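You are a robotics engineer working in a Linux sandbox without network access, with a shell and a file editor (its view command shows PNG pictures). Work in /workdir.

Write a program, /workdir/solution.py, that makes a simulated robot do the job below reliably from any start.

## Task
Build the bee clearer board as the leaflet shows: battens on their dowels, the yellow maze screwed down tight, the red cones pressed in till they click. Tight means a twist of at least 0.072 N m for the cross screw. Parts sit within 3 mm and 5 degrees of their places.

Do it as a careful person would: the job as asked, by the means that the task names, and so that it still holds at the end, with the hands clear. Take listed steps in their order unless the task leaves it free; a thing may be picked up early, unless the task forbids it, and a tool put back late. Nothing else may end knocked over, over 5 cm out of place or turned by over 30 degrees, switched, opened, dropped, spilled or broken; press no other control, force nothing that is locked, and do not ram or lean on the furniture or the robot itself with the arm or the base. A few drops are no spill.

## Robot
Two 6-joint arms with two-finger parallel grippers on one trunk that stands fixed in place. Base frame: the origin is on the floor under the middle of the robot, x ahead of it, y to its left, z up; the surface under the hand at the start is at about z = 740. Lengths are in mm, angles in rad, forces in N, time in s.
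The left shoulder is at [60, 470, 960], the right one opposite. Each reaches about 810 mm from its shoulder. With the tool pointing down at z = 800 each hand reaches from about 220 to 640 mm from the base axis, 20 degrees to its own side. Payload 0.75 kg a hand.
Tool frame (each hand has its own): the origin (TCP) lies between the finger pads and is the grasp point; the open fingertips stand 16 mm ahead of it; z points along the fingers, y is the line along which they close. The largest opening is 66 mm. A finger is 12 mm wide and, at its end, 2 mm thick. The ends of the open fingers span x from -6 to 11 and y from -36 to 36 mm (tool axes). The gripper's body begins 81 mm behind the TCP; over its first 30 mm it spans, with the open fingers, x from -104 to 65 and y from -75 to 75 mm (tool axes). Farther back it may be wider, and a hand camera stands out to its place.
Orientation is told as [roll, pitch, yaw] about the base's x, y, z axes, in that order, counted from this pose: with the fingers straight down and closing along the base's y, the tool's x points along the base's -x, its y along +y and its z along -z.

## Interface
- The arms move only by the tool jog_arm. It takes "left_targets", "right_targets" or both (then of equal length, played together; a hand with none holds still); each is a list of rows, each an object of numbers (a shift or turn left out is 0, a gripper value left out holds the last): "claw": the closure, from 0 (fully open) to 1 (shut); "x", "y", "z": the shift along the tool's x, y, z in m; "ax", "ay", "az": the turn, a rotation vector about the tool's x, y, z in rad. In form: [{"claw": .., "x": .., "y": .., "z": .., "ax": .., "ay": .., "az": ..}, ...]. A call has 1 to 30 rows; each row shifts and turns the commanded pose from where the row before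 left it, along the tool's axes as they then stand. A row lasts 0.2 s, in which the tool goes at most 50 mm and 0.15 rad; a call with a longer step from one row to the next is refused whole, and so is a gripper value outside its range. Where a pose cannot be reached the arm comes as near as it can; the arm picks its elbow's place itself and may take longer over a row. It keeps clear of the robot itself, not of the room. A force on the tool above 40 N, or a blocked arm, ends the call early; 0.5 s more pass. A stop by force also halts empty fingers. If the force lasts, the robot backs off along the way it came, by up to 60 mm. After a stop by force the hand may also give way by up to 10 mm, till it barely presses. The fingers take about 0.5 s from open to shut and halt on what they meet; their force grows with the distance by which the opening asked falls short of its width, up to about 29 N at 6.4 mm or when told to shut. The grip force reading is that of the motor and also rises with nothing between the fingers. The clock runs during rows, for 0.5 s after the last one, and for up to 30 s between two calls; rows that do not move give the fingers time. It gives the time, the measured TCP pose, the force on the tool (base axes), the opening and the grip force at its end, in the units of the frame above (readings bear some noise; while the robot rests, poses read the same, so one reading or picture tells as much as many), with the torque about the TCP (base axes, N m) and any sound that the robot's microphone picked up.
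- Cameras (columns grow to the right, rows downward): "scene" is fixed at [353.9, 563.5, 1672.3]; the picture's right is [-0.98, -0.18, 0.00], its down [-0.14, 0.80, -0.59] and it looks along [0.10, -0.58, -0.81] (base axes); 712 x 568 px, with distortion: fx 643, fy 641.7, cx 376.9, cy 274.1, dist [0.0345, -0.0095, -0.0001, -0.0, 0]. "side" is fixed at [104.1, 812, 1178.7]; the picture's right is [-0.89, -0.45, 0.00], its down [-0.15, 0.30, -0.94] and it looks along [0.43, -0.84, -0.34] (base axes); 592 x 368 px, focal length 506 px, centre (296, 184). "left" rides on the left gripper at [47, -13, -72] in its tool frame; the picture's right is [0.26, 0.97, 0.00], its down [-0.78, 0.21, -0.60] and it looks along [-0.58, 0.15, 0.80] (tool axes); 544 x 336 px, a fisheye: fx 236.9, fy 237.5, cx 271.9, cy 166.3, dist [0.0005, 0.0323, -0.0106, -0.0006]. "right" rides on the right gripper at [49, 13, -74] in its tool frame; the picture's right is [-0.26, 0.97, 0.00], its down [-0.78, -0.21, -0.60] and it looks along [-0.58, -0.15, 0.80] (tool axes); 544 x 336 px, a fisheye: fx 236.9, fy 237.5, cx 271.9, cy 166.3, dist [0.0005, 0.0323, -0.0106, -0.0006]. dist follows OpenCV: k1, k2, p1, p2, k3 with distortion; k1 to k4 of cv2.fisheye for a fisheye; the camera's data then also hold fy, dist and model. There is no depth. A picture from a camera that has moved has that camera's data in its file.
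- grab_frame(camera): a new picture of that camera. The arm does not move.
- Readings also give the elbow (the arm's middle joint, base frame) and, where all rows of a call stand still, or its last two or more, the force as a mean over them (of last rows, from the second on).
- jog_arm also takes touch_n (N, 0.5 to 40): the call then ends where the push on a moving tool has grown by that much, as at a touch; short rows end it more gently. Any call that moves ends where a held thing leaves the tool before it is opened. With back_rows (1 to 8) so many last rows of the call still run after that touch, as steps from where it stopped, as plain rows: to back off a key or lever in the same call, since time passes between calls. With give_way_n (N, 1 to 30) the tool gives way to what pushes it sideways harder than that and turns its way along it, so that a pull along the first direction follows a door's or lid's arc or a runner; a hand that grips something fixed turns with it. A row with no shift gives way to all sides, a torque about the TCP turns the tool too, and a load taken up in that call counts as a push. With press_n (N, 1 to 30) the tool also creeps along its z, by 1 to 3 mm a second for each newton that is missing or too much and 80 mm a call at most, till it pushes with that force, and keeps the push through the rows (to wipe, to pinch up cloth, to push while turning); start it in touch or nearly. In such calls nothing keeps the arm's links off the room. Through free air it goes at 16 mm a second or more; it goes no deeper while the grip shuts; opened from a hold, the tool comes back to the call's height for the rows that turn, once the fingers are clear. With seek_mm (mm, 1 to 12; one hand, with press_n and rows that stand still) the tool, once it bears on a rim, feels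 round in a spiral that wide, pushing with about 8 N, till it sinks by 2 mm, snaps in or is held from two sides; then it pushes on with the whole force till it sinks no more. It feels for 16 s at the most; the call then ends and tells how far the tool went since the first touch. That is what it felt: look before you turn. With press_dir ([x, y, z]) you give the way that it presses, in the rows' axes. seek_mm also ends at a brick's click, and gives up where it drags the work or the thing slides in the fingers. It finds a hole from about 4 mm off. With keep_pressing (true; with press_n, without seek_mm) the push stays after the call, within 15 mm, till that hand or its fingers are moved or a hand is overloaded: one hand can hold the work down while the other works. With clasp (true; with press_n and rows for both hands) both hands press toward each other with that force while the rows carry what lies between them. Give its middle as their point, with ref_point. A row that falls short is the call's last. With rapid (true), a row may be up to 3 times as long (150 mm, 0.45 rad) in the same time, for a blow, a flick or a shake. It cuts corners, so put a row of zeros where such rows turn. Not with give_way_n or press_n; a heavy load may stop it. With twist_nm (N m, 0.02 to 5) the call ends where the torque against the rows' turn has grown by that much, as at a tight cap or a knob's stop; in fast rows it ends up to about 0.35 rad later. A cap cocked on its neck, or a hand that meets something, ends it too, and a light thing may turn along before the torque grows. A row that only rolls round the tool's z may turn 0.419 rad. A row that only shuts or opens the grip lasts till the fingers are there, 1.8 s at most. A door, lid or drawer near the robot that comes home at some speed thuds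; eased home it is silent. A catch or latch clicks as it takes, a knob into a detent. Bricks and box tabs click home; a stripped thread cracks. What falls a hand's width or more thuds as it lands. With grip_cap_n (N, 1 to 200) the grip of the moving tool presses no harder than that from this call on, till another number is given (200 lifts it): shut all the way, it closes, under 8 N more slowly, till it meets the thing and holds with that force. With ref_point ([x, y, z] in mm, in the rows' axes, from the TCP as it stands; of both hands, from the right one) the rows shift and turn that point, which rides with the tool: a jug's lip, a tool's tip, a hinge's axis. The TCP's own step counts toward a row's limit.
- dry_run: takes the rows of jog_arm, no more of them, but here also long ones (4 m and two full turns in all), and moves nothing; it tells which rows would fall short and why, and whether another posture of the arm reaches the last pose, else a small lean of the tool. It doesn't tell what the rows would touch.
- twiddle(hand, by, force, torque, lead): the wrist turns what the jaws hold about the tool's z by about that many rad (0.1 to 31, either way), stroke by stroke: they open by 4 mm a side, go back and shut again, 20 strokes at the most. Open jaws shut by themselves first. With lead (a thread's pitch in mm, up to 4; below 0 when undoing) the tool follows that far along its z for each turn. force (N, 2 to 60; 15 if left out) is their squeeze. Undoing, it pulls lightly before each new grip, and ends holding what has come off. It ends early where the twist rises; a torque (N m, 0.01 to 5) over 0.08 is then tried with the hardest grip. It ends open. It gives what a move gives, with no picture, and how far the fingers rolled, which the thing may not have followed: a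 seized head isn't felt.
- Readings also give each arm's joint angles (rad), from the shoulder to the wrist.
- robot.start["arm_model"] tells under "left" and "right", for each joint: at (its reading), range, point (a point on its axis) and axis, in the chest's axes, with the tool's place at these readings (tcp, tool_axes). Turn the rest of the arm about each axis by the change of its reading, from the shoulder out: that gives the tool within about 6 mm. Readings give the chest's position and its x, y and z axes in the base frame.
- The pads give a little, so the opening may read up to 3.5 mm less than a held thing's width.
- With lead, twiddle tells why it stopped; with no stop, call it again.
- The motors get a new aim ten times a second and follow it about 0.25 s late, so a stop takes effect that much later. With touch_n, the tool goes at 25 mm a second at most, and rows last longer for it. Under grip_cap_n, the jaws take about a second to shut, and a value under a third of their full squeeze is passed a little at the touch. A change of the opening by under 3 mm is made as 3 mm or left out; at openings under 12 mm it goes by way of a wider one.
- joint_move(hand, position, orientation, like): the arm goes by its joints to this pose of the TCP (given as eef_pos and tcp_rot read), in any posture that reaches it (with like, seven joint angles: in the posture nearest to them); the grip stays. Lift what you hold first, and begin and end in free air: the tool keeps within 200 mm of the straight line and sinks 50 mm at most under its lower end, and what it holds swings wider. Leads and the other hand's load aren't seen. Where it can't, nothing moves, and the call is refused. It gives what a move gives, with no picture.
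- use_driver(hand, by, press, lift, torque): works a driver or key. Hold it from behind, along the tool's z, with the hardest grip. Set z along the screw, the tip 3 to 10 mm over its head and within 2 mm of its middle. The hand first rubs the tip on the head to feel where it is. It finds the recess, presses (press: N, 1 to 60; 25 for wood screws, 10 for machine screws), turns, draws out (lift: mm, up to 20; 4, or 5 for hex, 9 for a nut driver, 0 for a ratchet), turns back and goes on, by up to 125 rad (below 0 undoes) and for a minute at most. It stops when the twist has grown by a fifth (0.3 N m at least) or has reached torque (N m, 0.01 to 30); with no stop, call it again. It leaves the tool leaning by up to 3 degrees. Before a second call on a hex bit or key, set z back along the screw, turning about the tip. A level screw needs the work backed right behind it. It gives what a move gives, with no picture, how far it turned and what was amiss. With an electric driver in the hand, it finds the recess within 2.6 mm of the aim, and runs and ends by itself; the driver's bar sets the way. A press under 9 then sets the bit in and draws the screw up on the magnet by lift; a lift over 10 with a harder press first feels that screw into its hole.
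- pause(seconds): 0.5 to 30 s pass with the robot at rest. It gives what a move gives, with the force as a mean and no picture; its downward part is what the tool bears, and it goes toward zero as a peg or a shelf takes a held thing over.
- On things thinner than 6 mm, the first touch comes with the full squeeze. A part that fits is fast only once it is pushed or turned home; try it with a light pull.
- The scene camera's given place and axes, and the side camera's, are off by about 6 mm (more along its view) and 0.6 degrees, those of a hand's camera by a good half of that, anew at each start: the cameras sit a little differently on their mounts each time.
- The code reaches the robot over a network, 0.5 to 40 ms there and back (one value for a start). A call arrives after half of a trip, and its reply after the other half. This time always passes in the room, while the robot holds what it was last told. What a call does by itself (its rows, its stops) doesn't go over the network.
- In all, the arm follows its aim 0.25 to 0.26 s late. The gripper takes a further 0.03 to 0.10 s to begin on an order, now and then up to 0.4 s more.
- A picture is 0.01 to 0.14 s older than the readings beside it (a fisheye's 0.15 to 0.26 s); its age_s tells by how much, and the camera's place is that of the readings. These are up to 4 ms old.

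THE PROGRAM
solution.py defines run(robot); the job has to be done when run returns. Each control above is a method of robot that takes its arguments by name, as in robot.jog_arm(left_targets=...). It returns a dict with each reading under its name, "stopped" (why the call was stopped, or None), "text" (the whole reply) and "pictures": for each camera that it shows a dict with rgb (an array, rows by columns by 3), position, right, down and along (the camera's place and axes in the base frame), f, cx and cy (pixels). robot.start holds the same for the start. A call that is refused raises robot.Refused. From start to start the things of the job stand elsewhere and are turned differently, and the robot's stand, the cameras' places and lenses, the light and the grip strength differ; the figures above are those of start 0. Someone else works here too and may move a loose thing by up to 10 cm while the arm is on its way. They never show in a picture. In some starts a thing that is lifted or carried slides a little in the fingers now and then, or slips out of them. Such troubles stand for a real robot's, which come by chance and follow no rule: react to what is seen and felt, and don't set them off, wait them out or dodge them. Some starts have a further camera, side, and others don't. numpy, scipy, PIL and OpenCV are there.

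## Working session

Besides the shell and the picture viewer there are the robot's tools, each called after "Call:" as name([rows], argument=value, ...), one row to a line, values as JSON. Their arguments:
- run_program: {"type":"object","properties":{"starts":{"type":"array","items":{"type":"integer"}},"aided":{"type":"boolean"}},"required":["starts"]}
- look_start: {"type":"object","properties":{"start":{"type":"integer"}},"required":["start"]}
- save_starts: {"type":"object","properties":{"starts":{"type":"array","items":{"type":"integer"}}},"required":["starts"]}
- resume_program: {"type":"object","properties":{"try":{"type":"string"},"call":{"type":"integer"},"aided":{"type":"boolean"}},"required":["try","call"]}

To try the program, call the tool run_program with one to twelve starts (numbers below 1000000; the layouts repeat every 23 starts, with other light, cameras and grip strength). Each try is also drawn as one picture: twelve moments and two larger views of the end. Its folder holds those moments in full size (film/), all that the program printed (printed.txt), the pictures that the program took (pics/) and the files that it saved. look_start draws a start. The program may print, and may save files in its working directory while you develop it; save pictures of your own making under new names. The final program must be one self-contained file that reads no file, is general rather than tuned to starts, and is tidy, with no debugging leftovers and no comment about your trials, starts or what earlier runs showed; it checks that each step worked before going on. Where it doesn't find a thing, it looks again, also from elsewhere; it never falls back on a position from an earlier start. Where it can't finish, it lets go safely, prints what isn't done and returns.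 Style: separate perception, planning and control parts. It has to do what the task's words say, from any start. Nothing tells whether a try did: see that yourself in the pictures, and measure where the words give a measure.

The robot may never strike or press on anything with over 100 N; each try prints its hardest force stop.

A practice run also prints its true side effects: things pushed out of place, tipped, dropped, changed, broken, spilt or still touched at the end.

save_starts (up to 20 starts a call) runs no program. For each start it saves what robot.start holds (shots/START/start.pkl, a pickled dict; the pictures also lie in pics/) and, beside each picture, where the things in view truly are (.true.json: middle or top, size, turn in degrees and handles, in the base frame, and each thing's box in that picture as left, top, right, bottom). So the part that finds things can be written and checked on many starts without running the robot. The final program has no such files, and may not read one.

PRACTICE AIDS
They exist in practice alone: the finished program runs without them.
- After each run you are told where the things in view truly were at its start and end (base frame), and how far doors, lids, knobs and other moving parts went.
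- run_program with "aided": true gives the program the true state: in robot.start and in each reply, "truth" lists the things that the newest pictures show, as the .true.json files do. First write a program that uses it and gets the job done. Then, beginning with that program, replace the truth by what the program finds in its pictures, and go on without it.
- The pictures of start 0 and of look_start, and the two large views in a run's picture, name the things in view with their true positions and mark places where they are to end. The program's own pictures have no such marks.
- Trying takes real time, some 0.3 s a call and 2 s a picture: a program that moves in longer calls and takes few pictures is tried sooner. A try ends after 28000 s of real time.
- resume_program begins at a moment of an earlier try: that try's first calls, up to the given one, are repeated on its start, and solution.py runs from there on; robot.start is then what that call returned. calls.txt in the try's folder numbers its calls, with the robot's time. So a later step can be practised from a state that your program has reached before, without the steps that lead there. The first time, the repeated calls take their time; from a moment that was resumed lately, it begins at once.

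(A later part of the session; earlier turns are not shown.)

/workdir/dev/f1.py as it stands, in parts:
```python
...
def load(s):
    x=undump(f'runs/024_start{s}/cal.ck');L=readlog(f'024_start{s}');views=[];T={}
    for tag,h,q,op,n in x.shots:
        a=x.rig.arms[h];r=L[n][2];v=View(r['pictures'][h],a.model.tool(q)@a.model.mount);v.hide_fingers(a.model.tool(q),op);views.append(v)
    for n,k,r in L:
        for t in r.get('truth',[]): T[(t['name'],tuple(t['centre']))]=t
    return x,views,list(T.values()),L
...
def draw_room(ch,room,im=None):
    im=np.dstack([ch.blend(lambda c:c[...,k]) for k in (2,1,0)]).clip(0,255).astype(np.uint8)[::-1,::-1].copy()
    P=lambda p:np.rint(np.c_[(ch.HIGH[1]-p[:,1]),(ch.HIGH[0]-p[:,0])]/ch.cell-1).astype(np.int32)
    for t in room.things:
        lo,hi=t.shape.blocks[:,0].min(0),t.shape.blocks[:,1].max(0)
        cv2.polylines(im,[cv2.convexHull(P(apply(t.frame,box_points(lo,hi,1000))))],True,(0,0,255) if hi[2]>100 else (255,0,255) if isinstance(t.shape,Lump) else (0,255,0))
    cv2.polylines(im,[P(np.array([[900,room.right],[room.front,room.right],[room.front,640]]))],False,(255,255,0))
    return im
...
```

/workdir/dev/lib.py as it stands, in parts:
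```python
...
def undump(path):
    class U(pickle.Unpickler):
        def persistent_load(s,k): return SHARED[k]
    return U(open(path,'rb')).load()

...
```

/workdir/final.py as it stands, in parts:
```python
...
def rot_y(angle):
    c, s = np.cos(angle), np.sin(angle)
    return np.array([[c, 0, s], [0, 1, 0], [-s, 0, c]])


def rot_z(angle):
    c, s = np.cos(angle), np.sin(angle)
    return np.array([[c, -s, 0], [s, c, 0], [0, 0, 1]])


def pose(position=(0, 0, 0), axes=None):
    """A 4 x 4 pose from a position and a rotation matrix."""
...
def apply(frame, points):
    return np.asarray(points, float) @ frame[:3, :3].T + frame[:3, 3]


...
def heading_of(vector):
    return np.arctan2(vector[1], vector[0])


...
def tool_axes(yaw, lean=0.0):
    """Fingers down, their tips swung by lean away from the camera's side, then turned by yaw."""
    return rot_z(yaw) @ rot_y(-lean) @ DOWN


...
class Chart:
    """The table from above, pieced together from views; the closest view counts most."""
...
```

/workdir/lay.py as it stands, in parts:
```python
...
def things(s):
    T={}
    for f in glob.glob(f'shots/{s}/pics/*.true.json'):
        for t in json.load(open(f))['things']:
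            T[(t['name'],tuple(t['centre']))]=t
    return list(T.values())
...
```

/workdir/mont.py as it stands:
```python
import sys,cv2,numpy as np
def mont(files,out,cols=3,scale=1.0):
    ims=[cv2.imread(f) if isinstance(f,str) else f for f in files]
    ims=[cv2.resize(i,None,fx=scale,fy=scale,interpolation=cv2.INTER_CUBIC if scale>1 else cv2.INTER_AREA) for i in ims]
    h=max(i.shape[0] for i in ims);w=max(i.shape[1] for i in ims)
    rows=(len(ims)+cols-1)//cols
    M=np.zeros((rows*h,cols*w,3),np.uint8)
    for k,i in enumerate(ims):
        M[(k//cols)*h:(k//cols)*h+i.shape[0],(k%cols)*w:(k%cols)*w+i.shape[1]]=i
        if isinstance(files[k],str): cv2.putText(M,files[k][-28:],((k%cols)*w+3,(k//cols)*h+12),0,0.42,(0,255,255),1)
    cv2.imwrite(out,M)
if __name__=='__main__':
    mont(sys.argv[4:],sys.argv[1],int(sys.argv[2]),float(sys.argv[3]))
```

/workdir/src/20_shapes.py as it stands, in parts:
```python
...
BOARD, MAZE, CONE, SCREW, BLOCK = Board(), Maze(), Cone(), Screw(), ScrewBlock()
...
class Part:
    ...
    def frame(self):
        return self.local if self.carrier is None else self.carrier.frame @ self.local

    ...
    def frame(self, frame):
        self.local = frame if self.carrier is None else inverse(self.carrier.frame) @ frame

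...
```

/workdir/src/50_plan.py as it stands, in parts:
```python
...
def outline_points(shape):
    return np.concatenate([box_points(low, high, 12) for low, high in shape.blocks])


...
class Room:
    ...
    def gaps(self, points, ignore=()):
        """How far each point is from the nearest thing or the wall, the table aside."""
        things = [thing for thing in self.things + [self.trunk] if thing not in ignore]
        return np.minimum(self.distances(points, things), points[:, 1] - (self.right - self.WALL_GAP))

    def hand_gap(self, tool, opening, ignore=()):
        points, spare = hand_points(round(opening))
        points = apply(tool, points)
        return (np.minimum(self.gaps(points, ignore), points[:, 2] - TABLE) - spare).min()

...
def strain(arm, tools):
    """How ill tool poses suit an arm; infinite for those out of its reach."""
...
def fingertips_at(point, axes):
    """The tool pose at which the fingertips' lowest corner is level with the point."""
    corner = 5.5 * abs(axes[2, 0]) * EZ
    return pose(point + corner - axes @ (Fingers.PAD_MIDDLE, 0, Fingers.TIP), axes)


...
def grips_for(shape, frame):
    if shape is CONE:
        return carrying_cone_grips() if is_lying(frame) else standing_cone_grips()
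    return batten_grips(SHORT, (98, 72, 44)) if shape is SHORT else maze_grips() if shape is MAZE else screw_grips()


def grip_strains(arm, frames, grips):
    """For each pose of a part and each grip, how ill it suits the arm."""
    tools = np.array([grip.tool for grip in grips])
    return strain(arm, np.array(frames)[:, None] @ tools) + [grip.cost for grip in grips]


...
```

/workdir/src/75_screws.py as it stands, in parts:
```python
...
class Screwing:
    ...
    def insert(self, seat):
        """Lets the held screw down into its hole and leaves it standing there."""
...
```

```bash
cd /workdir && cat > dev/d16.py <<'E'
from dry import *
j=undump('/tmp/w/j16.ck');r=j.room
for t in r.things: print(t.shape.name,t.frame[:3,3],np.degrees(heading_of(t.frame[:3,0])).round(),t.shape.blocks[:,1].max(0)-t.shape.blocks[:,0].min(0) if isinstance(t.shape,Lump) else '')
print(r.front,r.right)
j=undump('/tmp/w/j6.ck');r=j.room
for t in r.things: print(t.shape.name,t.frame[:3,3],np.degrees(heading_of(t.frame[:3,0])).round(),t.seat is not None)
print(r.front,r.right)
E
python dev/d16.py
```

```text
board [ 393. -116.  749.] 90.0 
long batten [ 488. -116.  749.] 90.0 
long batten [ 298. -116.  749.] 90.0 
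short batten [ 393. -366.  749.] 0.0 
short batten [393. 134. 749.] 0.0 
maze [ 744.32 -457.72  739.93] 98.0 
cone [ 519.05 -550.3   757.68] 84.0 
cone [314.78 348.05 757.43] -112.0 
cone [543.59 327.8  756.76] 102.0 
cone [ 308.23 -550.54  756.93] 0.0 
screw block [ 613.14 -483.3   739.66] 89.0 
obstacle [503.  453.5 740. ] 90.0 [153. 228.  36.]
obstacle [450.5 611.  740. ] 45.0 [88.73 63.28 36.  ]
obstacle [ 452. -451.  740.] 0.0 [48. 42. 36.]
obstacle [ 788.  -119.5  740. ] 90.0 [465. 222. 270.]
obstacle [798.56 539.06 740.  ] 88.0 [196.33 208.45 270.  ]
obstacle [ 887.  -587.5  740. ] 45.0 [ 33.58  25.09 270.  ]
screw [ 613.36 -461.31  759.67] 89.0 
screw [ 612.95 -505.31  759.65] 89.0 
248.0 -613.0
board [ 543. -186.  749.] 86.0 False
long batten [ 265. -266.  740.] 90.0 False
short batten [611. 190. 740.] -45.0 False
long batten [ 448.23 -179.37  749.  ] 86.0 True
short batten [478. 244. 740.] 144.0 False
maze [ 449. -516.  740.] 3.0 False
cone [296.35 298.61 757.  ] -119.0 False
cone [324.95 185.36 757.  ] 34.0 False
cone [ 315.53 -493.5   757.  ] 171.0 False
cone [ 288.64 -597.78  757.  ] 74.0 False
obstacle [ 471. -590.  740.] -1.0 False
screw block [ 657. -531.  740.] 90.0 False
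obstacle [543. 460. 740.] 0.0 False
obstacle [ 673. -186.  740.] 0.0 False
screw [ 657. -509.  760.] 90.0 False
screw [ 657. -553.  760.] 90.0 False
233.0 -656.0
```

```bash
cd /workdir && grep -n "class Maze" -A32 src/20_shapes.py | head -60; grep -n "class ScrewBlock" -A22 src/20_shapes.py; cat > dev/d16.py <<'E'
from dry import *
j=undump('/tmp/w/j16.ck');r=j.room;part=r.of(MAZE)[0];arm=j.arms[1]
half, outline = part.shape.blocks[:, 1, 0].max(), outline_points(part.shape)
for end,swing in itertools.product((1,-1),deg([50,35,20])):
    far = np.sign(part.frame[:3, 1] @ (part.frame[:3, 3] - arm.shoulder))
    pivot = -0.35 * half * end * EX
    frames = [part.frame @ pose(pivot, rot_z(-end * far * angle)) @ pose(-pivot) for angle in np.linspace(0, swing, 5)]
    print(end,np.degrees(swing),[r.gaps(apply(frame, outline), [part] + r.of(BLOCK)).min().round() for frame in frames], grip_strains(arm, frames[-1:], grips_for(part.shape, part.frame)).min())
    for turn in deg([0,90,-90]):
      out=[]
      for lean in deg(np.arange(10,50,5)):
        hook = np.array([end * (half - 24), far * (24 + 12 * np.tan(lean)), 2.5])
        axes = rot_z(heading_of(apply(part.frame, hook) - arm.shoulder)) @ rot_y(-lean) @ tool_axes(turn)
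        tools = np.array([fingertips_at(apply(frame, hook), axes) for frame in frames])
        out.append('%.0f/%.0f'%(strain(arm,tools).max(),min(r.hand_gap(tool,0,[part]*(k>0)) for k,tool in enumerate(tools))))
      print('   ',np.degrees(turn),out)
E
python dev/d16.py
```

```text
164:class Maze:
165-    """Origin in the middle of the underside, x along the length."""
166-
167-    name = "maze"
168-    HEIGHT, PEG_HOLE, SCREW_HOLE = 10.0, 2.5, 2.45
169-    GRIPPED = (50, 58)
170-    CORNERS = [(82, -9), (82, 9), (18, 28), (-18, 28), (-82, 9), (-82, -9), (-18, -28), (18, -28)]
171-
172-    def __init__(self):
173-        self.holes = np.array([side * Board.PEG * EX for side in (1, -1)])
174-        self.rings = [ring(np.array([side * x, 0, self.HEIGHT]), radius, -1, BRIGHT_YELLOW, 12, 2)
175-                      for side in (1, -1)
176-                      for x, radius in ((Board.PEG, self.PEG_HOLE), (Board.INSERT, self.SCREW_HOLE))]
177-        self.blocks = np.array([[(-x, -y, 0), (x, y, self.HEIGHT)]
178-                                for x, y in ((82, 12), (68, 17), (50, 23), (30, 28))], float)
179-
180-    def edges(self, eye):
181-        return np.concatenate([wall(a, b, 0, self.HEIGHT, eye, YELLOW, brow=BRIGHT_YELLOW)
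182-                               for a, b in sides(self.CORNERS)] + self.rings)
183-
184-
185-class Cone:
186-    """Origin in the middle of the flange's underside, z towards the tip."""
187-
188-    name = "cone"
189-    COLLAR, FLANGE, BAND, TIP = 6.2, 2.0, 13.3, 45.8
190-    LYING_TILT, LYING_HEIGHT = deg(106.5), 17.0
191-    SECTIONS = [(-COLLAR, 12.4, 0, 12.4), (0, 17.9, FLANGE, 17.9), (FLANGE, 14.7, BAND, 14.1),
192-                (BAND, 14.0, 30, 9.2), (30, 9.2, TIP, 4.7)]
193-    GRIPPED = (22, 38)
194-    blocks, holes = turned_blocks(SECTIONS), np.array([-COLLAR * EZ])
195-
196-    def edges(self, eye):
215:class ScrewBlock:
216-    """The block that the screws stand in. Origin in the middle of its underside."""
217-
218-    name = "screw block"
219-    HALF, HEIGHT = (42.0, 13.0), 12.0
220-    SCREWS = [np.array([x, 0, 20.0]) for x in (22.0, -22.0)]
221-    SCREW_BLOCKS = np.array([[at - (4, 4, 8), at + (4, 4, 4)] for at in SCREWS])
222-    blocks = np.array([[(-42, -13, 0), (42, 13, HEIGHT)]])
223-
224-    def edges(self, eye):
225-        edges = np.concatenate([wall(a, b, 0, self.HEIGHT, eye, BROWN, 2.5) for a, b in sides(rectangle(*self.HALF))])
226-        return edges[~blocked(eye, edges[:, 0], self.SCREW_BLOCKS, 1.0)]
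227-
228-
229-class Fingers:
230-    """The two fingers in the tool's axes; a finger's y counts from its pad."""
231-
232-    TIP, PAD_MIDDLE, WIDEST = 16.0, 2.7, 66.0
233-    PAD = np.array([PAD_MIDDLE, 0, 10])
234-    LINES = [((8.68, 3.03, 14), (18.42, 23.3, -34), (1, 0.5, 0.3), 1.8),
235-             ((-3.26, 0.53, 11), (-23.31, 5.99, -45), (-1, -0.3, 0.3), 2.0),
236-             ((2, 0, 16), (7.5, 0, 16), (0, -0.3, 1), 0.7)]
237-    # Convex pieces, each between two rectangles (z, least x, most x, least y, most y).
1 50.0 [np.float64(23.0), np.float64(26.0), np.float64(35.0), np.float64(48.0), np.float64(38.0)] 3.7045191466017275
    0.0 ['inf/-39', 'inf/-38', 'inf/-38', 'inf/-37', 'inf/-37', 'inf/-36', 'inf/-36', 'inf/-33']
    90.0 ['inf/-69', 'inf/-68', 'inf/-67', 'inf/-66', 'inf/-59', 'inf/-52', 'inf/-46', 'inf/-42']
    -90.0 ['inf/-26', 'inf/-25', 'inf/-25', 'inf/-25', 'inf/-24', 'inf/-24', 'inf/-24', 'inf/-24']
1 35.0 [np.float64(23.0), np.float64(25.0), np.float64(29.0), np.float64(36.0), np.float64(45.0)] 11.89193167572469
    0.0 ['inf/-39', 'inf/-38', 'inf/-38', 'inf/-37', 'inf/-36', 'inf/-36', '5/-36', 'inf/-35']
    90.0 ['inf/-69', 'inf/-68', 'inf/-67', 'inf/-66', 'inf/-59', 'inf/-52', 'inf/-46', 'inf/-42']
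    -90.0 ['inf/-26', 'inf/-25', 'inf/-25', 'inf/-25', 'inf/-24', 'inf/-24', 'inf/-24', 'inf/-24']
1 20.0 [np.float64(23.0), np.float64(24.0), np.float64(25.0), np.float64(27.0), np.float64(31.0)] inf
    0.0 ['inf/-39', 'inf/-38', 'inf/-38', 'inf/-37', 'inf/-37', 'inf/-36', '5/-36', 'inf/-34']
    90.0 ['inf/-69', 'inf/-69', 'inf/-67', 'inf/-66', 'inf/-59', 'inf/-52', '5/-46', 'inf/-42']
    -90.0 ['inf/-26', 'inf/-25', 'inf/-25', 'inf/-25', 'inf/-24', 'inf/-24', '5/-24', 'inf/-24']
-1 50.0 [np.float64(23.0), np.float64(23.0), np.float64(23.0), np.float64(25.0), np.float64(30.0)] 7.467088014226844
    0.0 ['inf/1', 'inf/1', 'inf/1', 'inf/0', 'inf/-0', 'inf/-1', 'inf/-4', 'inf/-2']
    90.0 ['inf/0', 'inf/0', 'inf/-0', 'inf/-1', 'inf/-1', 'inf/-0', 'inf/-2', 'inf/-1']
    -90.0 ['inf/0', 'inf/0', 'inf/-0', 'inf/-1', 'inf/-1', 'inf/-0', 'inf/-2', 'inf/-4']
-1 35.0 [np.float64(23.0), np.float64(24.0), np.float64(23.0), np.float64(23.0), np.float64(24.0)] inf
    0.0 ['inf/1', 'inf/1', 'inf/1', 'inf/0', 'inf/-0', 'inf/-1', 'inf/0', 'inf/1']
    90.0 ['inf/0', 'inf/0', 'inf/-0', 'inf/-1', 'inf/-1', 'inf/-0', 'inf/-2', 'inf/-2']
    -90.0 ['inf/0', 'inf/0', 'inf/-0', 'inf/-1', 'inf/-1', 'inf/-0', 'inf/-2', 'inf/-6']
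-1 20.0 [np.float64(23.0), np.float64(23.0), np.float64(24.0), np.float64(23.0), np.float64(23.0)] inf
    0.0 ['inf/1', 'inf/1', 'inf/1', 'inf/0', 'inf/-0', 'inf/-1', 'inf/0', 'inf/1']
    90.0 ['inf/0', 'inf/0', 'inf/-0', 'inf/-1', 'inf/-1', 'inf/-0', 'inf/-2', 'inf/-1']
    -90.0 ['inf/0', 'inf/0', 'inf/-0', 'inf/-1', 'inf/-1', 'inf/-0', 'inf/-2', 'inf/-2']
```

```bash
cd /workdir && sed -n 1,60p src/20_shapes.py | head -5; grep -n "class Batten" -A48 src/20_shapes.py; sed -n 229,354p src/20_shapes.py; grep -n "^def \|^class \|    def " src/10_geometry.py src/30_fit.py src/35_calib.py
```

```text
# ======================================================================================
# The parts' shapes
# ======================================================================================
# A shape gives the edges that an eye sees as rows of (point, span, outward direction, tone) in
# its own axes, and blocks that tell what it hides.
135:class Batten:
136-    """Origin in the middle of the underside, x along the length; each end is halved."""
137-
138-    WIDTH, HEIGHT, LAP, HOLE = 20.0, 18.0, 20.4, 3.2
139-    GRIPPED = (14, 22)
140-
141-    def __init__(self, name, length, laps_below):
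142-        self.name, self.half, self.pitch = name, length / 2, length / 2 - 10
143-        self.shoulder, w, h = self.half - self.LAP, self.WIDTH / 2, self.HEIGHT
144-        self.lap = (0, h / 2) if laps_below else (h / 2, h)
145-        self.holes = np.array([(side * self.pitch, 0, self.lap[0]) for side in (1, -1)])
146-        self.blocks = np.array([[(-self.shoulder, -w, 0), (self.shoulder, w, h)],
147-                                [(self.shoulder, -w, self.lap[0]), (self.half, w, self.lap[1])],
148-                                [(-self.half, -w, self.lap[0]), (-self.shoulder, w, self.lap[1])]])
149-
150-    def _one_half(self, eye):
151-        w, s, e = self.WIDTH / 2, self.shoulder, self.half
152-        lap = [(s, -w), (e, -w), (e, w), (s, w)]
153-        return np.concatenate(
154-            [wall(a, b, *self.lap, eye, ORANGE, 2) for a, b in zip(lap, lap[1:])]
155-            + [wall(a, b, 0, self.HEIGHT, eye, ORANGE, 4) for a, b in (((0, -w), (s, -w)), ((s, w), (0, w)))]
156-            + [ring(np.array([self.pitch, 0, self.lap[1]]), self.HOLE, -1, LIT, 14)])
157-
158-    def edges(self, eye):
159-        turn = pose(axes=rot_z(np.pi))
160-        edges = np.concatenate([self._one_half(eye), moved_edges(turn, self._one_half(apply(turn, eye)))])
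161-        return edges[~blocked(eye, edges[:, 0], self.blocks, -0.3)]
162-
163-
164-class Maze:
165-    """Origin in the middle of the underside, x along the length."""
166-
167-    name = "maze"
168-    HEIGHT, PEG_HOLE, SCREW_HOLE = 10.0, 2.5, 2.45
169-    GRIPPED = (50, 58)
170-    CORNERS = [(82, -9), (82, 9), (18, 28), (-18, 28), (-82, 9), (-82, -9), (-18, -28), (18, -28)]
171-
172-    def __init__(self):
173-        self.holes = np.array([side * Board.PEG * EX for side in (1, -1)])
174-        self.rings = [ring(np.array([side * x, 0, self.HEIGHT]), radius, -1, BRIGHT_YELLOW, 12, 2)
175-                      for side in (1, -1)
176-                      for x, radius in ((Board.PEG, self.PEG_HOLE), (Board.INSERT, self.SCREW_HOLE))]
177-        self.blocks = np.array([[(-x, -y, 0), (x, y, self.HEIGHT)]
178-                                for x, y in ((82, 12), (68, 17), (50, 23), (30, 28))], float)
179-
180-    def edges(self, eye):
181-        return np.concatenate([wall(a, b, 0, self.HEIGHT, eye, YELLOW, brow=BRIGHT_YELLOW)
182-                               for a, b in sides(self.CORNERS)] + self.rings)
183-
class Fingers:
    """The two fingers in the tool's axes; a finger's y counts from its pad."""

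    TIP, PAD_MIDDLE, WIDEST = 16.0, 2.7, 66.0
    PAD = np.array([PAD_MIDDLE, 0, 10])
    LINES = [((8.68, 3.03, 14), (18.42, 23.3, -34), (1, 0.5, 0.3), 1.8),
             ((-3.26, 0.53, 11), (-23.31, 5.99, -45), (-1, -0.3, 0.3), 2.0),
             ((2, 0, 16), (7.5, 0, 16), (0, -0.3, 1), 0.7)]
    # Convex pieces, each between two rectangles (z, least x, most x, least y, most y).
    PIECES = [((16, -2.5, 8.4, 0, 2.4), (-38, -21, 19.3, 4, 25)),
              ((-38, -21, 20, 4, 25), (-48, -25, 27, 5, 27)),
              ((-48, -25, 27, 5, 27), (-58, -25, 27, 5, 26)),
              ((-58, -25, 24, 5, 26), (-80, -25, 23, 5, 25))]

    def __init__(self, opening):
        self.opening = opening

    def _on_both(self, points):
        points = np.asarray(points, float) + (0, self.opening / 2, 0)
        return [points, points * (1, -1, 1)]

    def edges(self, eye):
        return np.concatenate([
            line(*ends, np.multiply(outward, (1, side, 1)), DARK, step)
            for start, end, outward, step in self.LINES
            for ends, side in zip(self._on_both([start, end]), (1, -1))])

    def hulls(self, layers=5):
        """Points that span each convex piece of each finger."""
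        return [hull for low, high in self.PIECES for hull in self._on_both(
            [(x, y, z) for z, x0, x1, y0, y1 in np.linspace(low, high, layers)
             for x in np.linspace(x0, x1, 3) for y in (y0, y1)])]


BOARD, MAZE, CONE, SCREW, BLOCK = Board(), Maze(), Cone(), Screw(), ScrewBlock()
LONG = Batten("long batten", 520.0, laps_below=True)
SHORT = Batten("short batten", 210.0, laps_below=False)


Slot = collections.namedtuple("Slot", "name shape seats")       # seats: alike poses in the board's axes
SLOTS = (
    [Slot(f"{side} long batten", LONG, [pose((0, y, 0))])
     for side, y in (("near", Board.DOWEL[1]), ("far", -Board.DOWEL[1]))]
    + [Slot(f"{side} short batten", SHORT, [flat_pose(x, 0, 0, yaw) for yaw in deg([90, -90])])
       for side, x in (("left", Board.DOWEL[0]), ("right", -Board.DOWEL[0]))]
    + [Slot("maze", MAZE, [flat_pose(0, 0, 0, yaw) for yaw in circle(2)])]
    + [Slot(f"{side} screw", SCREW, [flat_pose(x, 0, Maze.HEIGHT, yaw) for yaw in circle(24)])
       for side, x in (("left", Board.INSERT), ("right", -Board.INSERT))]
    + [Slot(f"cone {number + 1}", CONE, [flat_pose(x, y, 0, yaw) for yaw in circle(12)])
       for number, (x, y) in enumerate(Board.CONE_HOLES)])


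class Lump:
    """Something that is only to be kept clear of."""

    name = "obstacle"

    def __init__(self, low, high):
        self.blocks = np.array([[low, high]], float)


class Part:
    """A thing and where it is thought to be. It may ride on a carrier: the board or a hand."""

    def __init__(self, shape, local, carrier=None):
        self.shape, self.local, self.carrier = shape, local, carrier
        self.seat = None                    # its place on the board, once it is fitted there

    @property
    def frame(self):
        return self.local if self.carrier is None else self.carrier.frame @ self.local

    @frame.setter
    def frame(self, frame):
        self.local = frame if self.carrier is None else inverse(self.carrier.frame) @ frame

    def ride(self, carrier):
        frame, self.carrier = self.frame, carrier
        self.frame = frame


def hidden(eye, points, parts):
    """Which points the parts hide from the eye, or touch. The board blurs only those on its rim."""
    result = np.zeros(len(points), bool)
    for part in parts:
        to_local = inverse(part.frame)
        local = apply(to_local, points)
        result |= blocked(apply(to_local, eye), local, part.shape.blocks, -0.9 if part.shape is BOARD else 0.9)
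        if part.shape is BOARD:
            result |= (np.abs(local[:, 2]) < 4) & (np.abs((np.abs(local[:, :2]) - Board.HALF).max(1)) < 3)
    return result


class Assembly:
    """The board with the parts that are fitted to it, as one shape."""

    def __init__(self, fitted):
        self.pieces = [Part(BOARD, pose())] + [Part(part.shape, part.local) for part in fitted]

    def edges(self, eye):
        visible = []
        for piece in self.pieces:
            if piece.shape not in (CONE, SCREW):
                edges = moved_edges(piece.frame, piece.shape.edges(apply(inverse(piece.frame), eye)))
                others = [other for other in self.pieces if other is not piece]
                visible.append(edges[~hidden(eye, edges[:, 0], others)])
        return np.concatenate(visible)


def squared_up(shape, frame):
    """Of the poses that look alike, a long batten's with its x to the left and a tilted cone's with its y level."""
    if shape is LONG and frame[1, 0] < 0:
        return frame @ pose(axes=rot_z(np.pi))
    if shape is not CONE or tilt_of(frame) < 0.15:
        return frame
    return pose(frame[:3, 3], rot_z(heading_of(frame[:3, 2])) @ rot_y(tilt_of(frame)))


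def lying_cone(point, heading):
    """A cone that lies with its band over a point of a level face, the tip towards heading."""
    axes = rot_z(heading) @ rot_y(Cone.LYING_TILT)
    return pose(point + Cone.LYING_HEIGHT * EZ - 10 * axes[:, 2] * (1, 1, 0), axes)


def is_lying(frame):
    return tilt_of(frame) > 0.6
src/10_geometry.py:11:def rot(vector):
src/10_geometry.py:15:def rotvec(matrix):
src/10_geometry.py:19:def rot_y(angle):
src/10_geometry.py:24:def rot_z(angle):
src/10_geometry.py:29:def pose(position=(0, 0, 0), axes=None):
src/10_geometry.py:38:def flat_pose(x, y, z, yaw):
src/10_geometry.py:42:def inverse(frame):
src/10_geometry.py:46:def apply(frame, points):
src/10_geometry.py:50:def shifted(frame, shift):
src/10_geometry.py:54:def nudged(frame, twist):
src/10_geometry.py:59:def raised(frame, height):
src/10_geometry.py:63:def twist_between(start, end):
src/10_geometry.py:67:def yaw_of(frame):
src/10_geometry.py:71:def heading_of(vector):
src/10_geometry.py:75:def tilt_of(frame):
src/10_geometry.py:79:def circle(count):
src/10_geometry.py:83:def wrap(angle, period=2 * np.pi):
src/10_geometry.py:87:def norm(vectors):
src/10_geometry.py:91:def cross(a, b):
src/10_geometry.py:96:def unit(vectors):
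src/10_geometry.py:100:def tool_axes(yaw, lean=0.0):
src/10_geometry.py:105:class Kinematics:
src/10_geometry.py:111:    def __init__(self, model, chest):
src/10_geometry.py:118:    def joints(self, reading):
src/10_geometry.py:121:    def chain(self, q):
src/10_geometry.py:133:    def forward(self, q):
src/10_geometry.py:136:    def jacobian(self, q):
src/10_geometry.py:140:    def postures(self, tools):
src/10_geometry.py:156:class Lens:
src/10_geometry.py:159:    def __init__(self, picture):
src/10_geometry.py:166:    def _fisheye_radius(self, angle):
src/10_geometry.py:170:    def _distort(self, xy):
src/10_geometry.py:177:    def project(self, points):
src/10_geometry.py:186:    def rays(self, pixels):
src/10_geometry.py:200:def told_camera_pose(picture):
src/10_geometry.py:206:def told_tool_pose(reply, hand):
src/30_fit.py:5:def spread(across, height, tilt, turn):
src/30_fit.py:10:def carried(origin, point):
src/30_fit.py:17:class View:
src/30_fit.py:22:    def __init__(self, picture, camera):
src/30_fit.py:33:    def eye(self):
src/30_fit.py:36:    def project(self, points):
src/30_fit.py:39:    def sees(self, points):
src/30_fit.py:44:    def sample(self, pixels):
src/30_fit.py:49:    def hide_fingers(self, tool, opening):
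src/30_fit.py:56:class Fit:
src/30_fit.py:63:    def __init__(self, frame, covariance, search=None, on_edge=None):
src/30_fit.py:73:    def good(self, support=0.65, found=30):
src/30_fit.py:77:class EdgeSearch:
src/30_fit.py:82:    def __init__(self, view, shape, frame, others):
src/30_fit.py:100:    def hold(self, chosen=slice(None)):
src/30_fit.py:105:    def uncertainty(self, covariance):
src/30_fit.py:110:    def scan(self, reach):
src/30_fit.py:119:    def best_guess(self, mean, covariance, blur, rng):
src/30_fit.py:134:    def match(self, twist, slack):
src/30_fit.py:147:def fit_shape(view, shape, start, prior, others=(), seed=0):
src/30_fit.py:175:def best_fit(view, shape, starts, prior, others=()):
src/35_calib.py:5:def find_camera_mount(picture, told_tool, opening):
src/35_calib.py:16:class ArmModel:
src/35_calib.py:25:    def __init__(self, kinematics):
src/35_calib.py:29:    def _base_and_flange(self):
src/35_calib.py:34:    def tool(self, q):
src/35_calib.py:40:    def postures(self, tools):
src/35_calib.py:46:    def sensitivity(self, q):
src/35_calib.py:55:    def joints_for(self, tool):
src/35_calib.py:70:class Calibration:
src/35_calib.py:76:    def __init__(self, models, board):
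src/35_calib.py:83:    def _errors_of(self, hand):
src/35_calib.py:87:    def board_may_have_moved(self, distance, turn):
src/35_calib.py:90:    def _effect(self, hand, q, point):
src/35_calib.py:97:    def doubt(self, hand, q, point):
src/35_calib.py:102:    def see_board(self, hand, q, view, shape, others):
```

```bash
cd /workdir && python - <<'E'
import sys;sys.path.insert(0,'/workdir')
from lay import things
for s in (16,10,0,6):
    for t in things(s):
        if t['name'] not in ('escape cone','long batten','short batten') and 'screw' not in t['name'][-5:]: print(s,{k:v for k,v in t.items() if k in('name','centre','size','yaw','top')})
E
ls shots/16/pics; python mont.py v/a.png 2 1.0 shots/16/pics/*scene.png shots/16/pics/*right.png
```

```text
16 {'name': 'clearer board', 'centre': [539.0, -126.0, 753.0], 'size': [520.0, 210.0, 26.0], 'yaw': -93.0}
16 {'name': 'escape maze', 'centre': [749.0, -455.0, 745.0], 'size': [164.0, 56.0, 10.0], 'yaw': -82.0}
16 {'name': 'stubby screwdriver', 'centre': [477.0, -459.0, 756.0], 'size': [95.0, 36.0, 33.0], 'yaw': -24.0}
16 {'name': 'leaflet', 'centre': [796.0, -105.0, 873.0], 'size': [420.0, 193.0, 265.0], 'yaw': -86.0}
10 {'name': 'clearer board', 'centre': [528.0, -138.0, 753.0], 'size': [520.0, 210.0, 26.0], 'yaw': -90.0}
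10 {'name': 'escape maze', 'centre': [695.0, -452.0, 745.0], 'size': [164.0, 56.0, 10.0], 'yaw': -78.0}
10 {'name': 'stubby screwdriver', 'centre': [467.0, -449.0, 756.0], 'size': [95.0, 36.0, 33.0], 'yaw': 13.0}
0 {'name': 'clearer board', 'centre': [553.0, -135.0, 753.0], 'size': [520.0, 210.0, 26.0], 'yaw': -91.0}
0 {'name': 'escape maze', 'centre': [557.0, -446.0, 745.0], 'size': [164.0, 56.0, 10.0], 'yaw': -1.0}
0 {'name': 'stubby screwdriver', 'centre': [524.0, -548.0, 756.0], 'size': [95.0, 36.0, 33.0], 'yaw': 31.0}
6 {'name': 'clearer board', 'centre': [543.0, -186.0, 753.0], 'size': [520.0, 210.0, 26.0], 'yaw': -94.0}
6 {'name': 'escape maze', 'centre': [449.0, -516.0, 745.0], 'size': [164.0, 56.0, 10.0], 'yaw': 3.0}
6 {'name': 'stubby screwdriver', 'centre': [471.0, -590.0, 756.0], 'size': [95.0, 36.0, 33.0], 'yaw': -1.0}
000_left.json
000_left.png
000_left.true.json
000_right.json
000_right.png
000_right.true.json
000_scene.json
000_scene.png
000_scene.true.json
000_side.json
000_side.png
000_side.true.json
```

View /workdir/v/a.png

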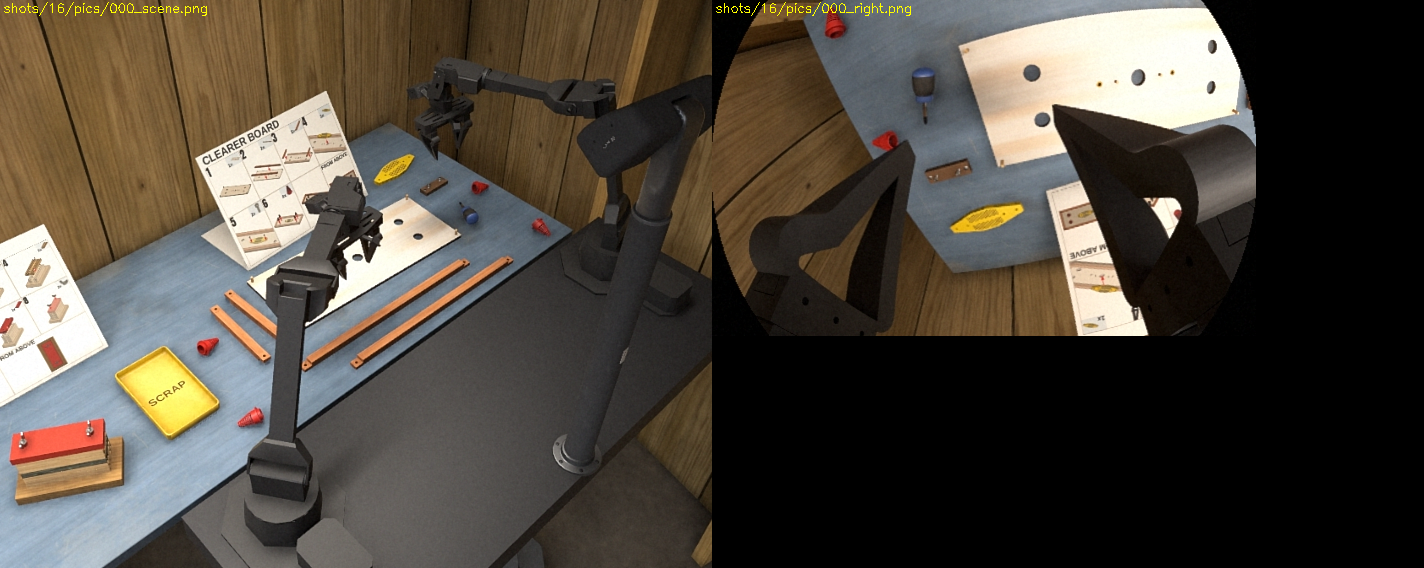

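```bash
cd /workdir && cat dev/f1.py; ls /tmp/w | tr '\n' ' '; ls data
```

```text
from ex import *
import lib
from lay import things
cv2.setNumThreads(1)
def load(s):
    x=undump(f'runs/024_start{s}/cal.ck');L=readlog(f'024_start{s}');views=[];T={}
    for tag,h,q,op,n in x.shots:
        a=x.rig.arms[h];r=L[n][2];v=View(r['pictures'][h],a.model.tool(q)@a.model.mount);v.hide_fingers(a.model.tool(q),op);views.append(v)
    for n,k,r in L:
        for t in r.get('truth',[]): T[(t['name'],tuple(t['centre']))]=t
    return x,views,list(T.values()),L
NAMES={LONG:'long batten',SHORT:'short batten',MAZE:'escape maze',CONE:'escape cone',BLOCK:'cross screw'}
ALL=[1,21,3,4,5,7,10,12,16,19,25,22]
def draw_room(ch,room,im=None):
    im=np.dstack([ch.blend(lambda c:c[...,k]) for k in (2,1,0)]).clip(0,255).astype(np.uint8)[::-1,::-1].copy()
    P=lambda p:np.rint(np.c_[(ch.HIGH[1]-p[:,1]),(ch.HIGH[0]-p[:,0])]/ch.cell-1).astype(np.int32)
    for t in room.things:
        lo,hi=t.shape.blocks[:,0].min(0),t.shape.blocks[:,1].max(0)
        cv2.polylines(im,[cv2.convexHull(P(apply(t.frame,box_points(lo,hi,1000))))],True,(0,0,255) if hi[2]>100 else (255,0,255) if isinstance(t.shape,Lump) else (0,255,0))
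    cv2.polylines(im,[P(np.array([[900,room.right],[room.front,room.right],[room.front,640]]))],False,(255,255,0))
    return im
if __name__=='__main__':
  os.makedirs('/tmp/w',exist_ok=True);ims=[]
  for s in (list(map(int,sys.argv[1:])) or ALL):
    os.chdir('/workdir');x,views,T,L=load(s);os.chdir('/tmp/w');t0=time.time();ch=Chart(views);out=[];open('log.txt','a').write(f'== {s}\n')
    x.room.things=[x.board];x.room.front,x.room.right=find_table_edges(ch)
    for sh,n in ((LONG,2),(SHORT,2),(MAZE,1),(CONE,4),(BLOCK,1)):
        F=find_parts(ch,sh,n,x.room,x.board);x.room.things+=[Part(sh,f) for f in F];o=sh.name[:5]+('' if len(F)==n else ' MISSING')
        for f in F:
            c=apply(f,(0,0,19.8)) if sh is CONE else f[:3,3];tt=[t for t in T if t['name']==NAMES[sh]]
            if sh is BLOCK: o+=' (%d %d %d)'%(*c[:2],np.degrees(yaw_of(f)));continue
            t=min(tt,key=lambda t:norm(c[:2]-t['centre'][:2]));o+=' %.0f'%norm(c[:2]-t['centre'][:2])
        out.append(o)
    x.room.things+=find_lumps(ch,x.room)
    print(s,'%.1fs'%(time.time()-t0),' | '.join(out),(x.board.frame[:2,3]-(x.room.front,x.room.right)).round())
    ims+=[draw_room(ch,x.room)];dump(x,f'/tmp/w/x{s}.ck')
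  mont(ims,'/workdir/v/a.png',3,1.1)
S.ck c.py d1.txt d2.txt j0.ck j1.ck j10.ck j11.ck j12.ck j13.ck j14.ck j15.ck j16.ck j17.ck j18.ck j19.ck j20.ck j21.ck j22.ck j25.ck j3.ck j4.ck j5.ck j6.ck j7.ck j8.ck j9.ck log.txt o1 o2 r.py u1.pkl u10.pkl u12.pkl u16.pkl u19.pkl u21.pkl u22.pkl u25.pkl u3.pkl u4.pkl u5.pkl u7.pkl v x1.ck x10.ck x12.ck x16.ck x19.ck x21.ck x22.ck x25.ck x3.ck x4.ck x5.ck x7.ck 054_start47.ck
054_start49.ck
054_start51.ck
054_start53.ck
054_start58.ck
054_start65.ck
```

```bash
cd /workdir && cat > dev/f2.py <<'E'
from f1 import *
ims=[]
for s in (16,10,3,22):
    x,views,T,L=load(s);ch=Chart(views);r=undump(f'/tmp/w/x{s}.ck').room
    im=draw_room(ch,r);u=np.repeat((ch.unlike_table*255).astype(np.uint8)[::-1,::-1,None],3,2)
    ims+=[im[:130,150:],u[:130,150:].copy()]
mont(ims,'/workdir/v/a.png',2,1.6)
E
python dev/f2.py
```

```text
(no output)
```

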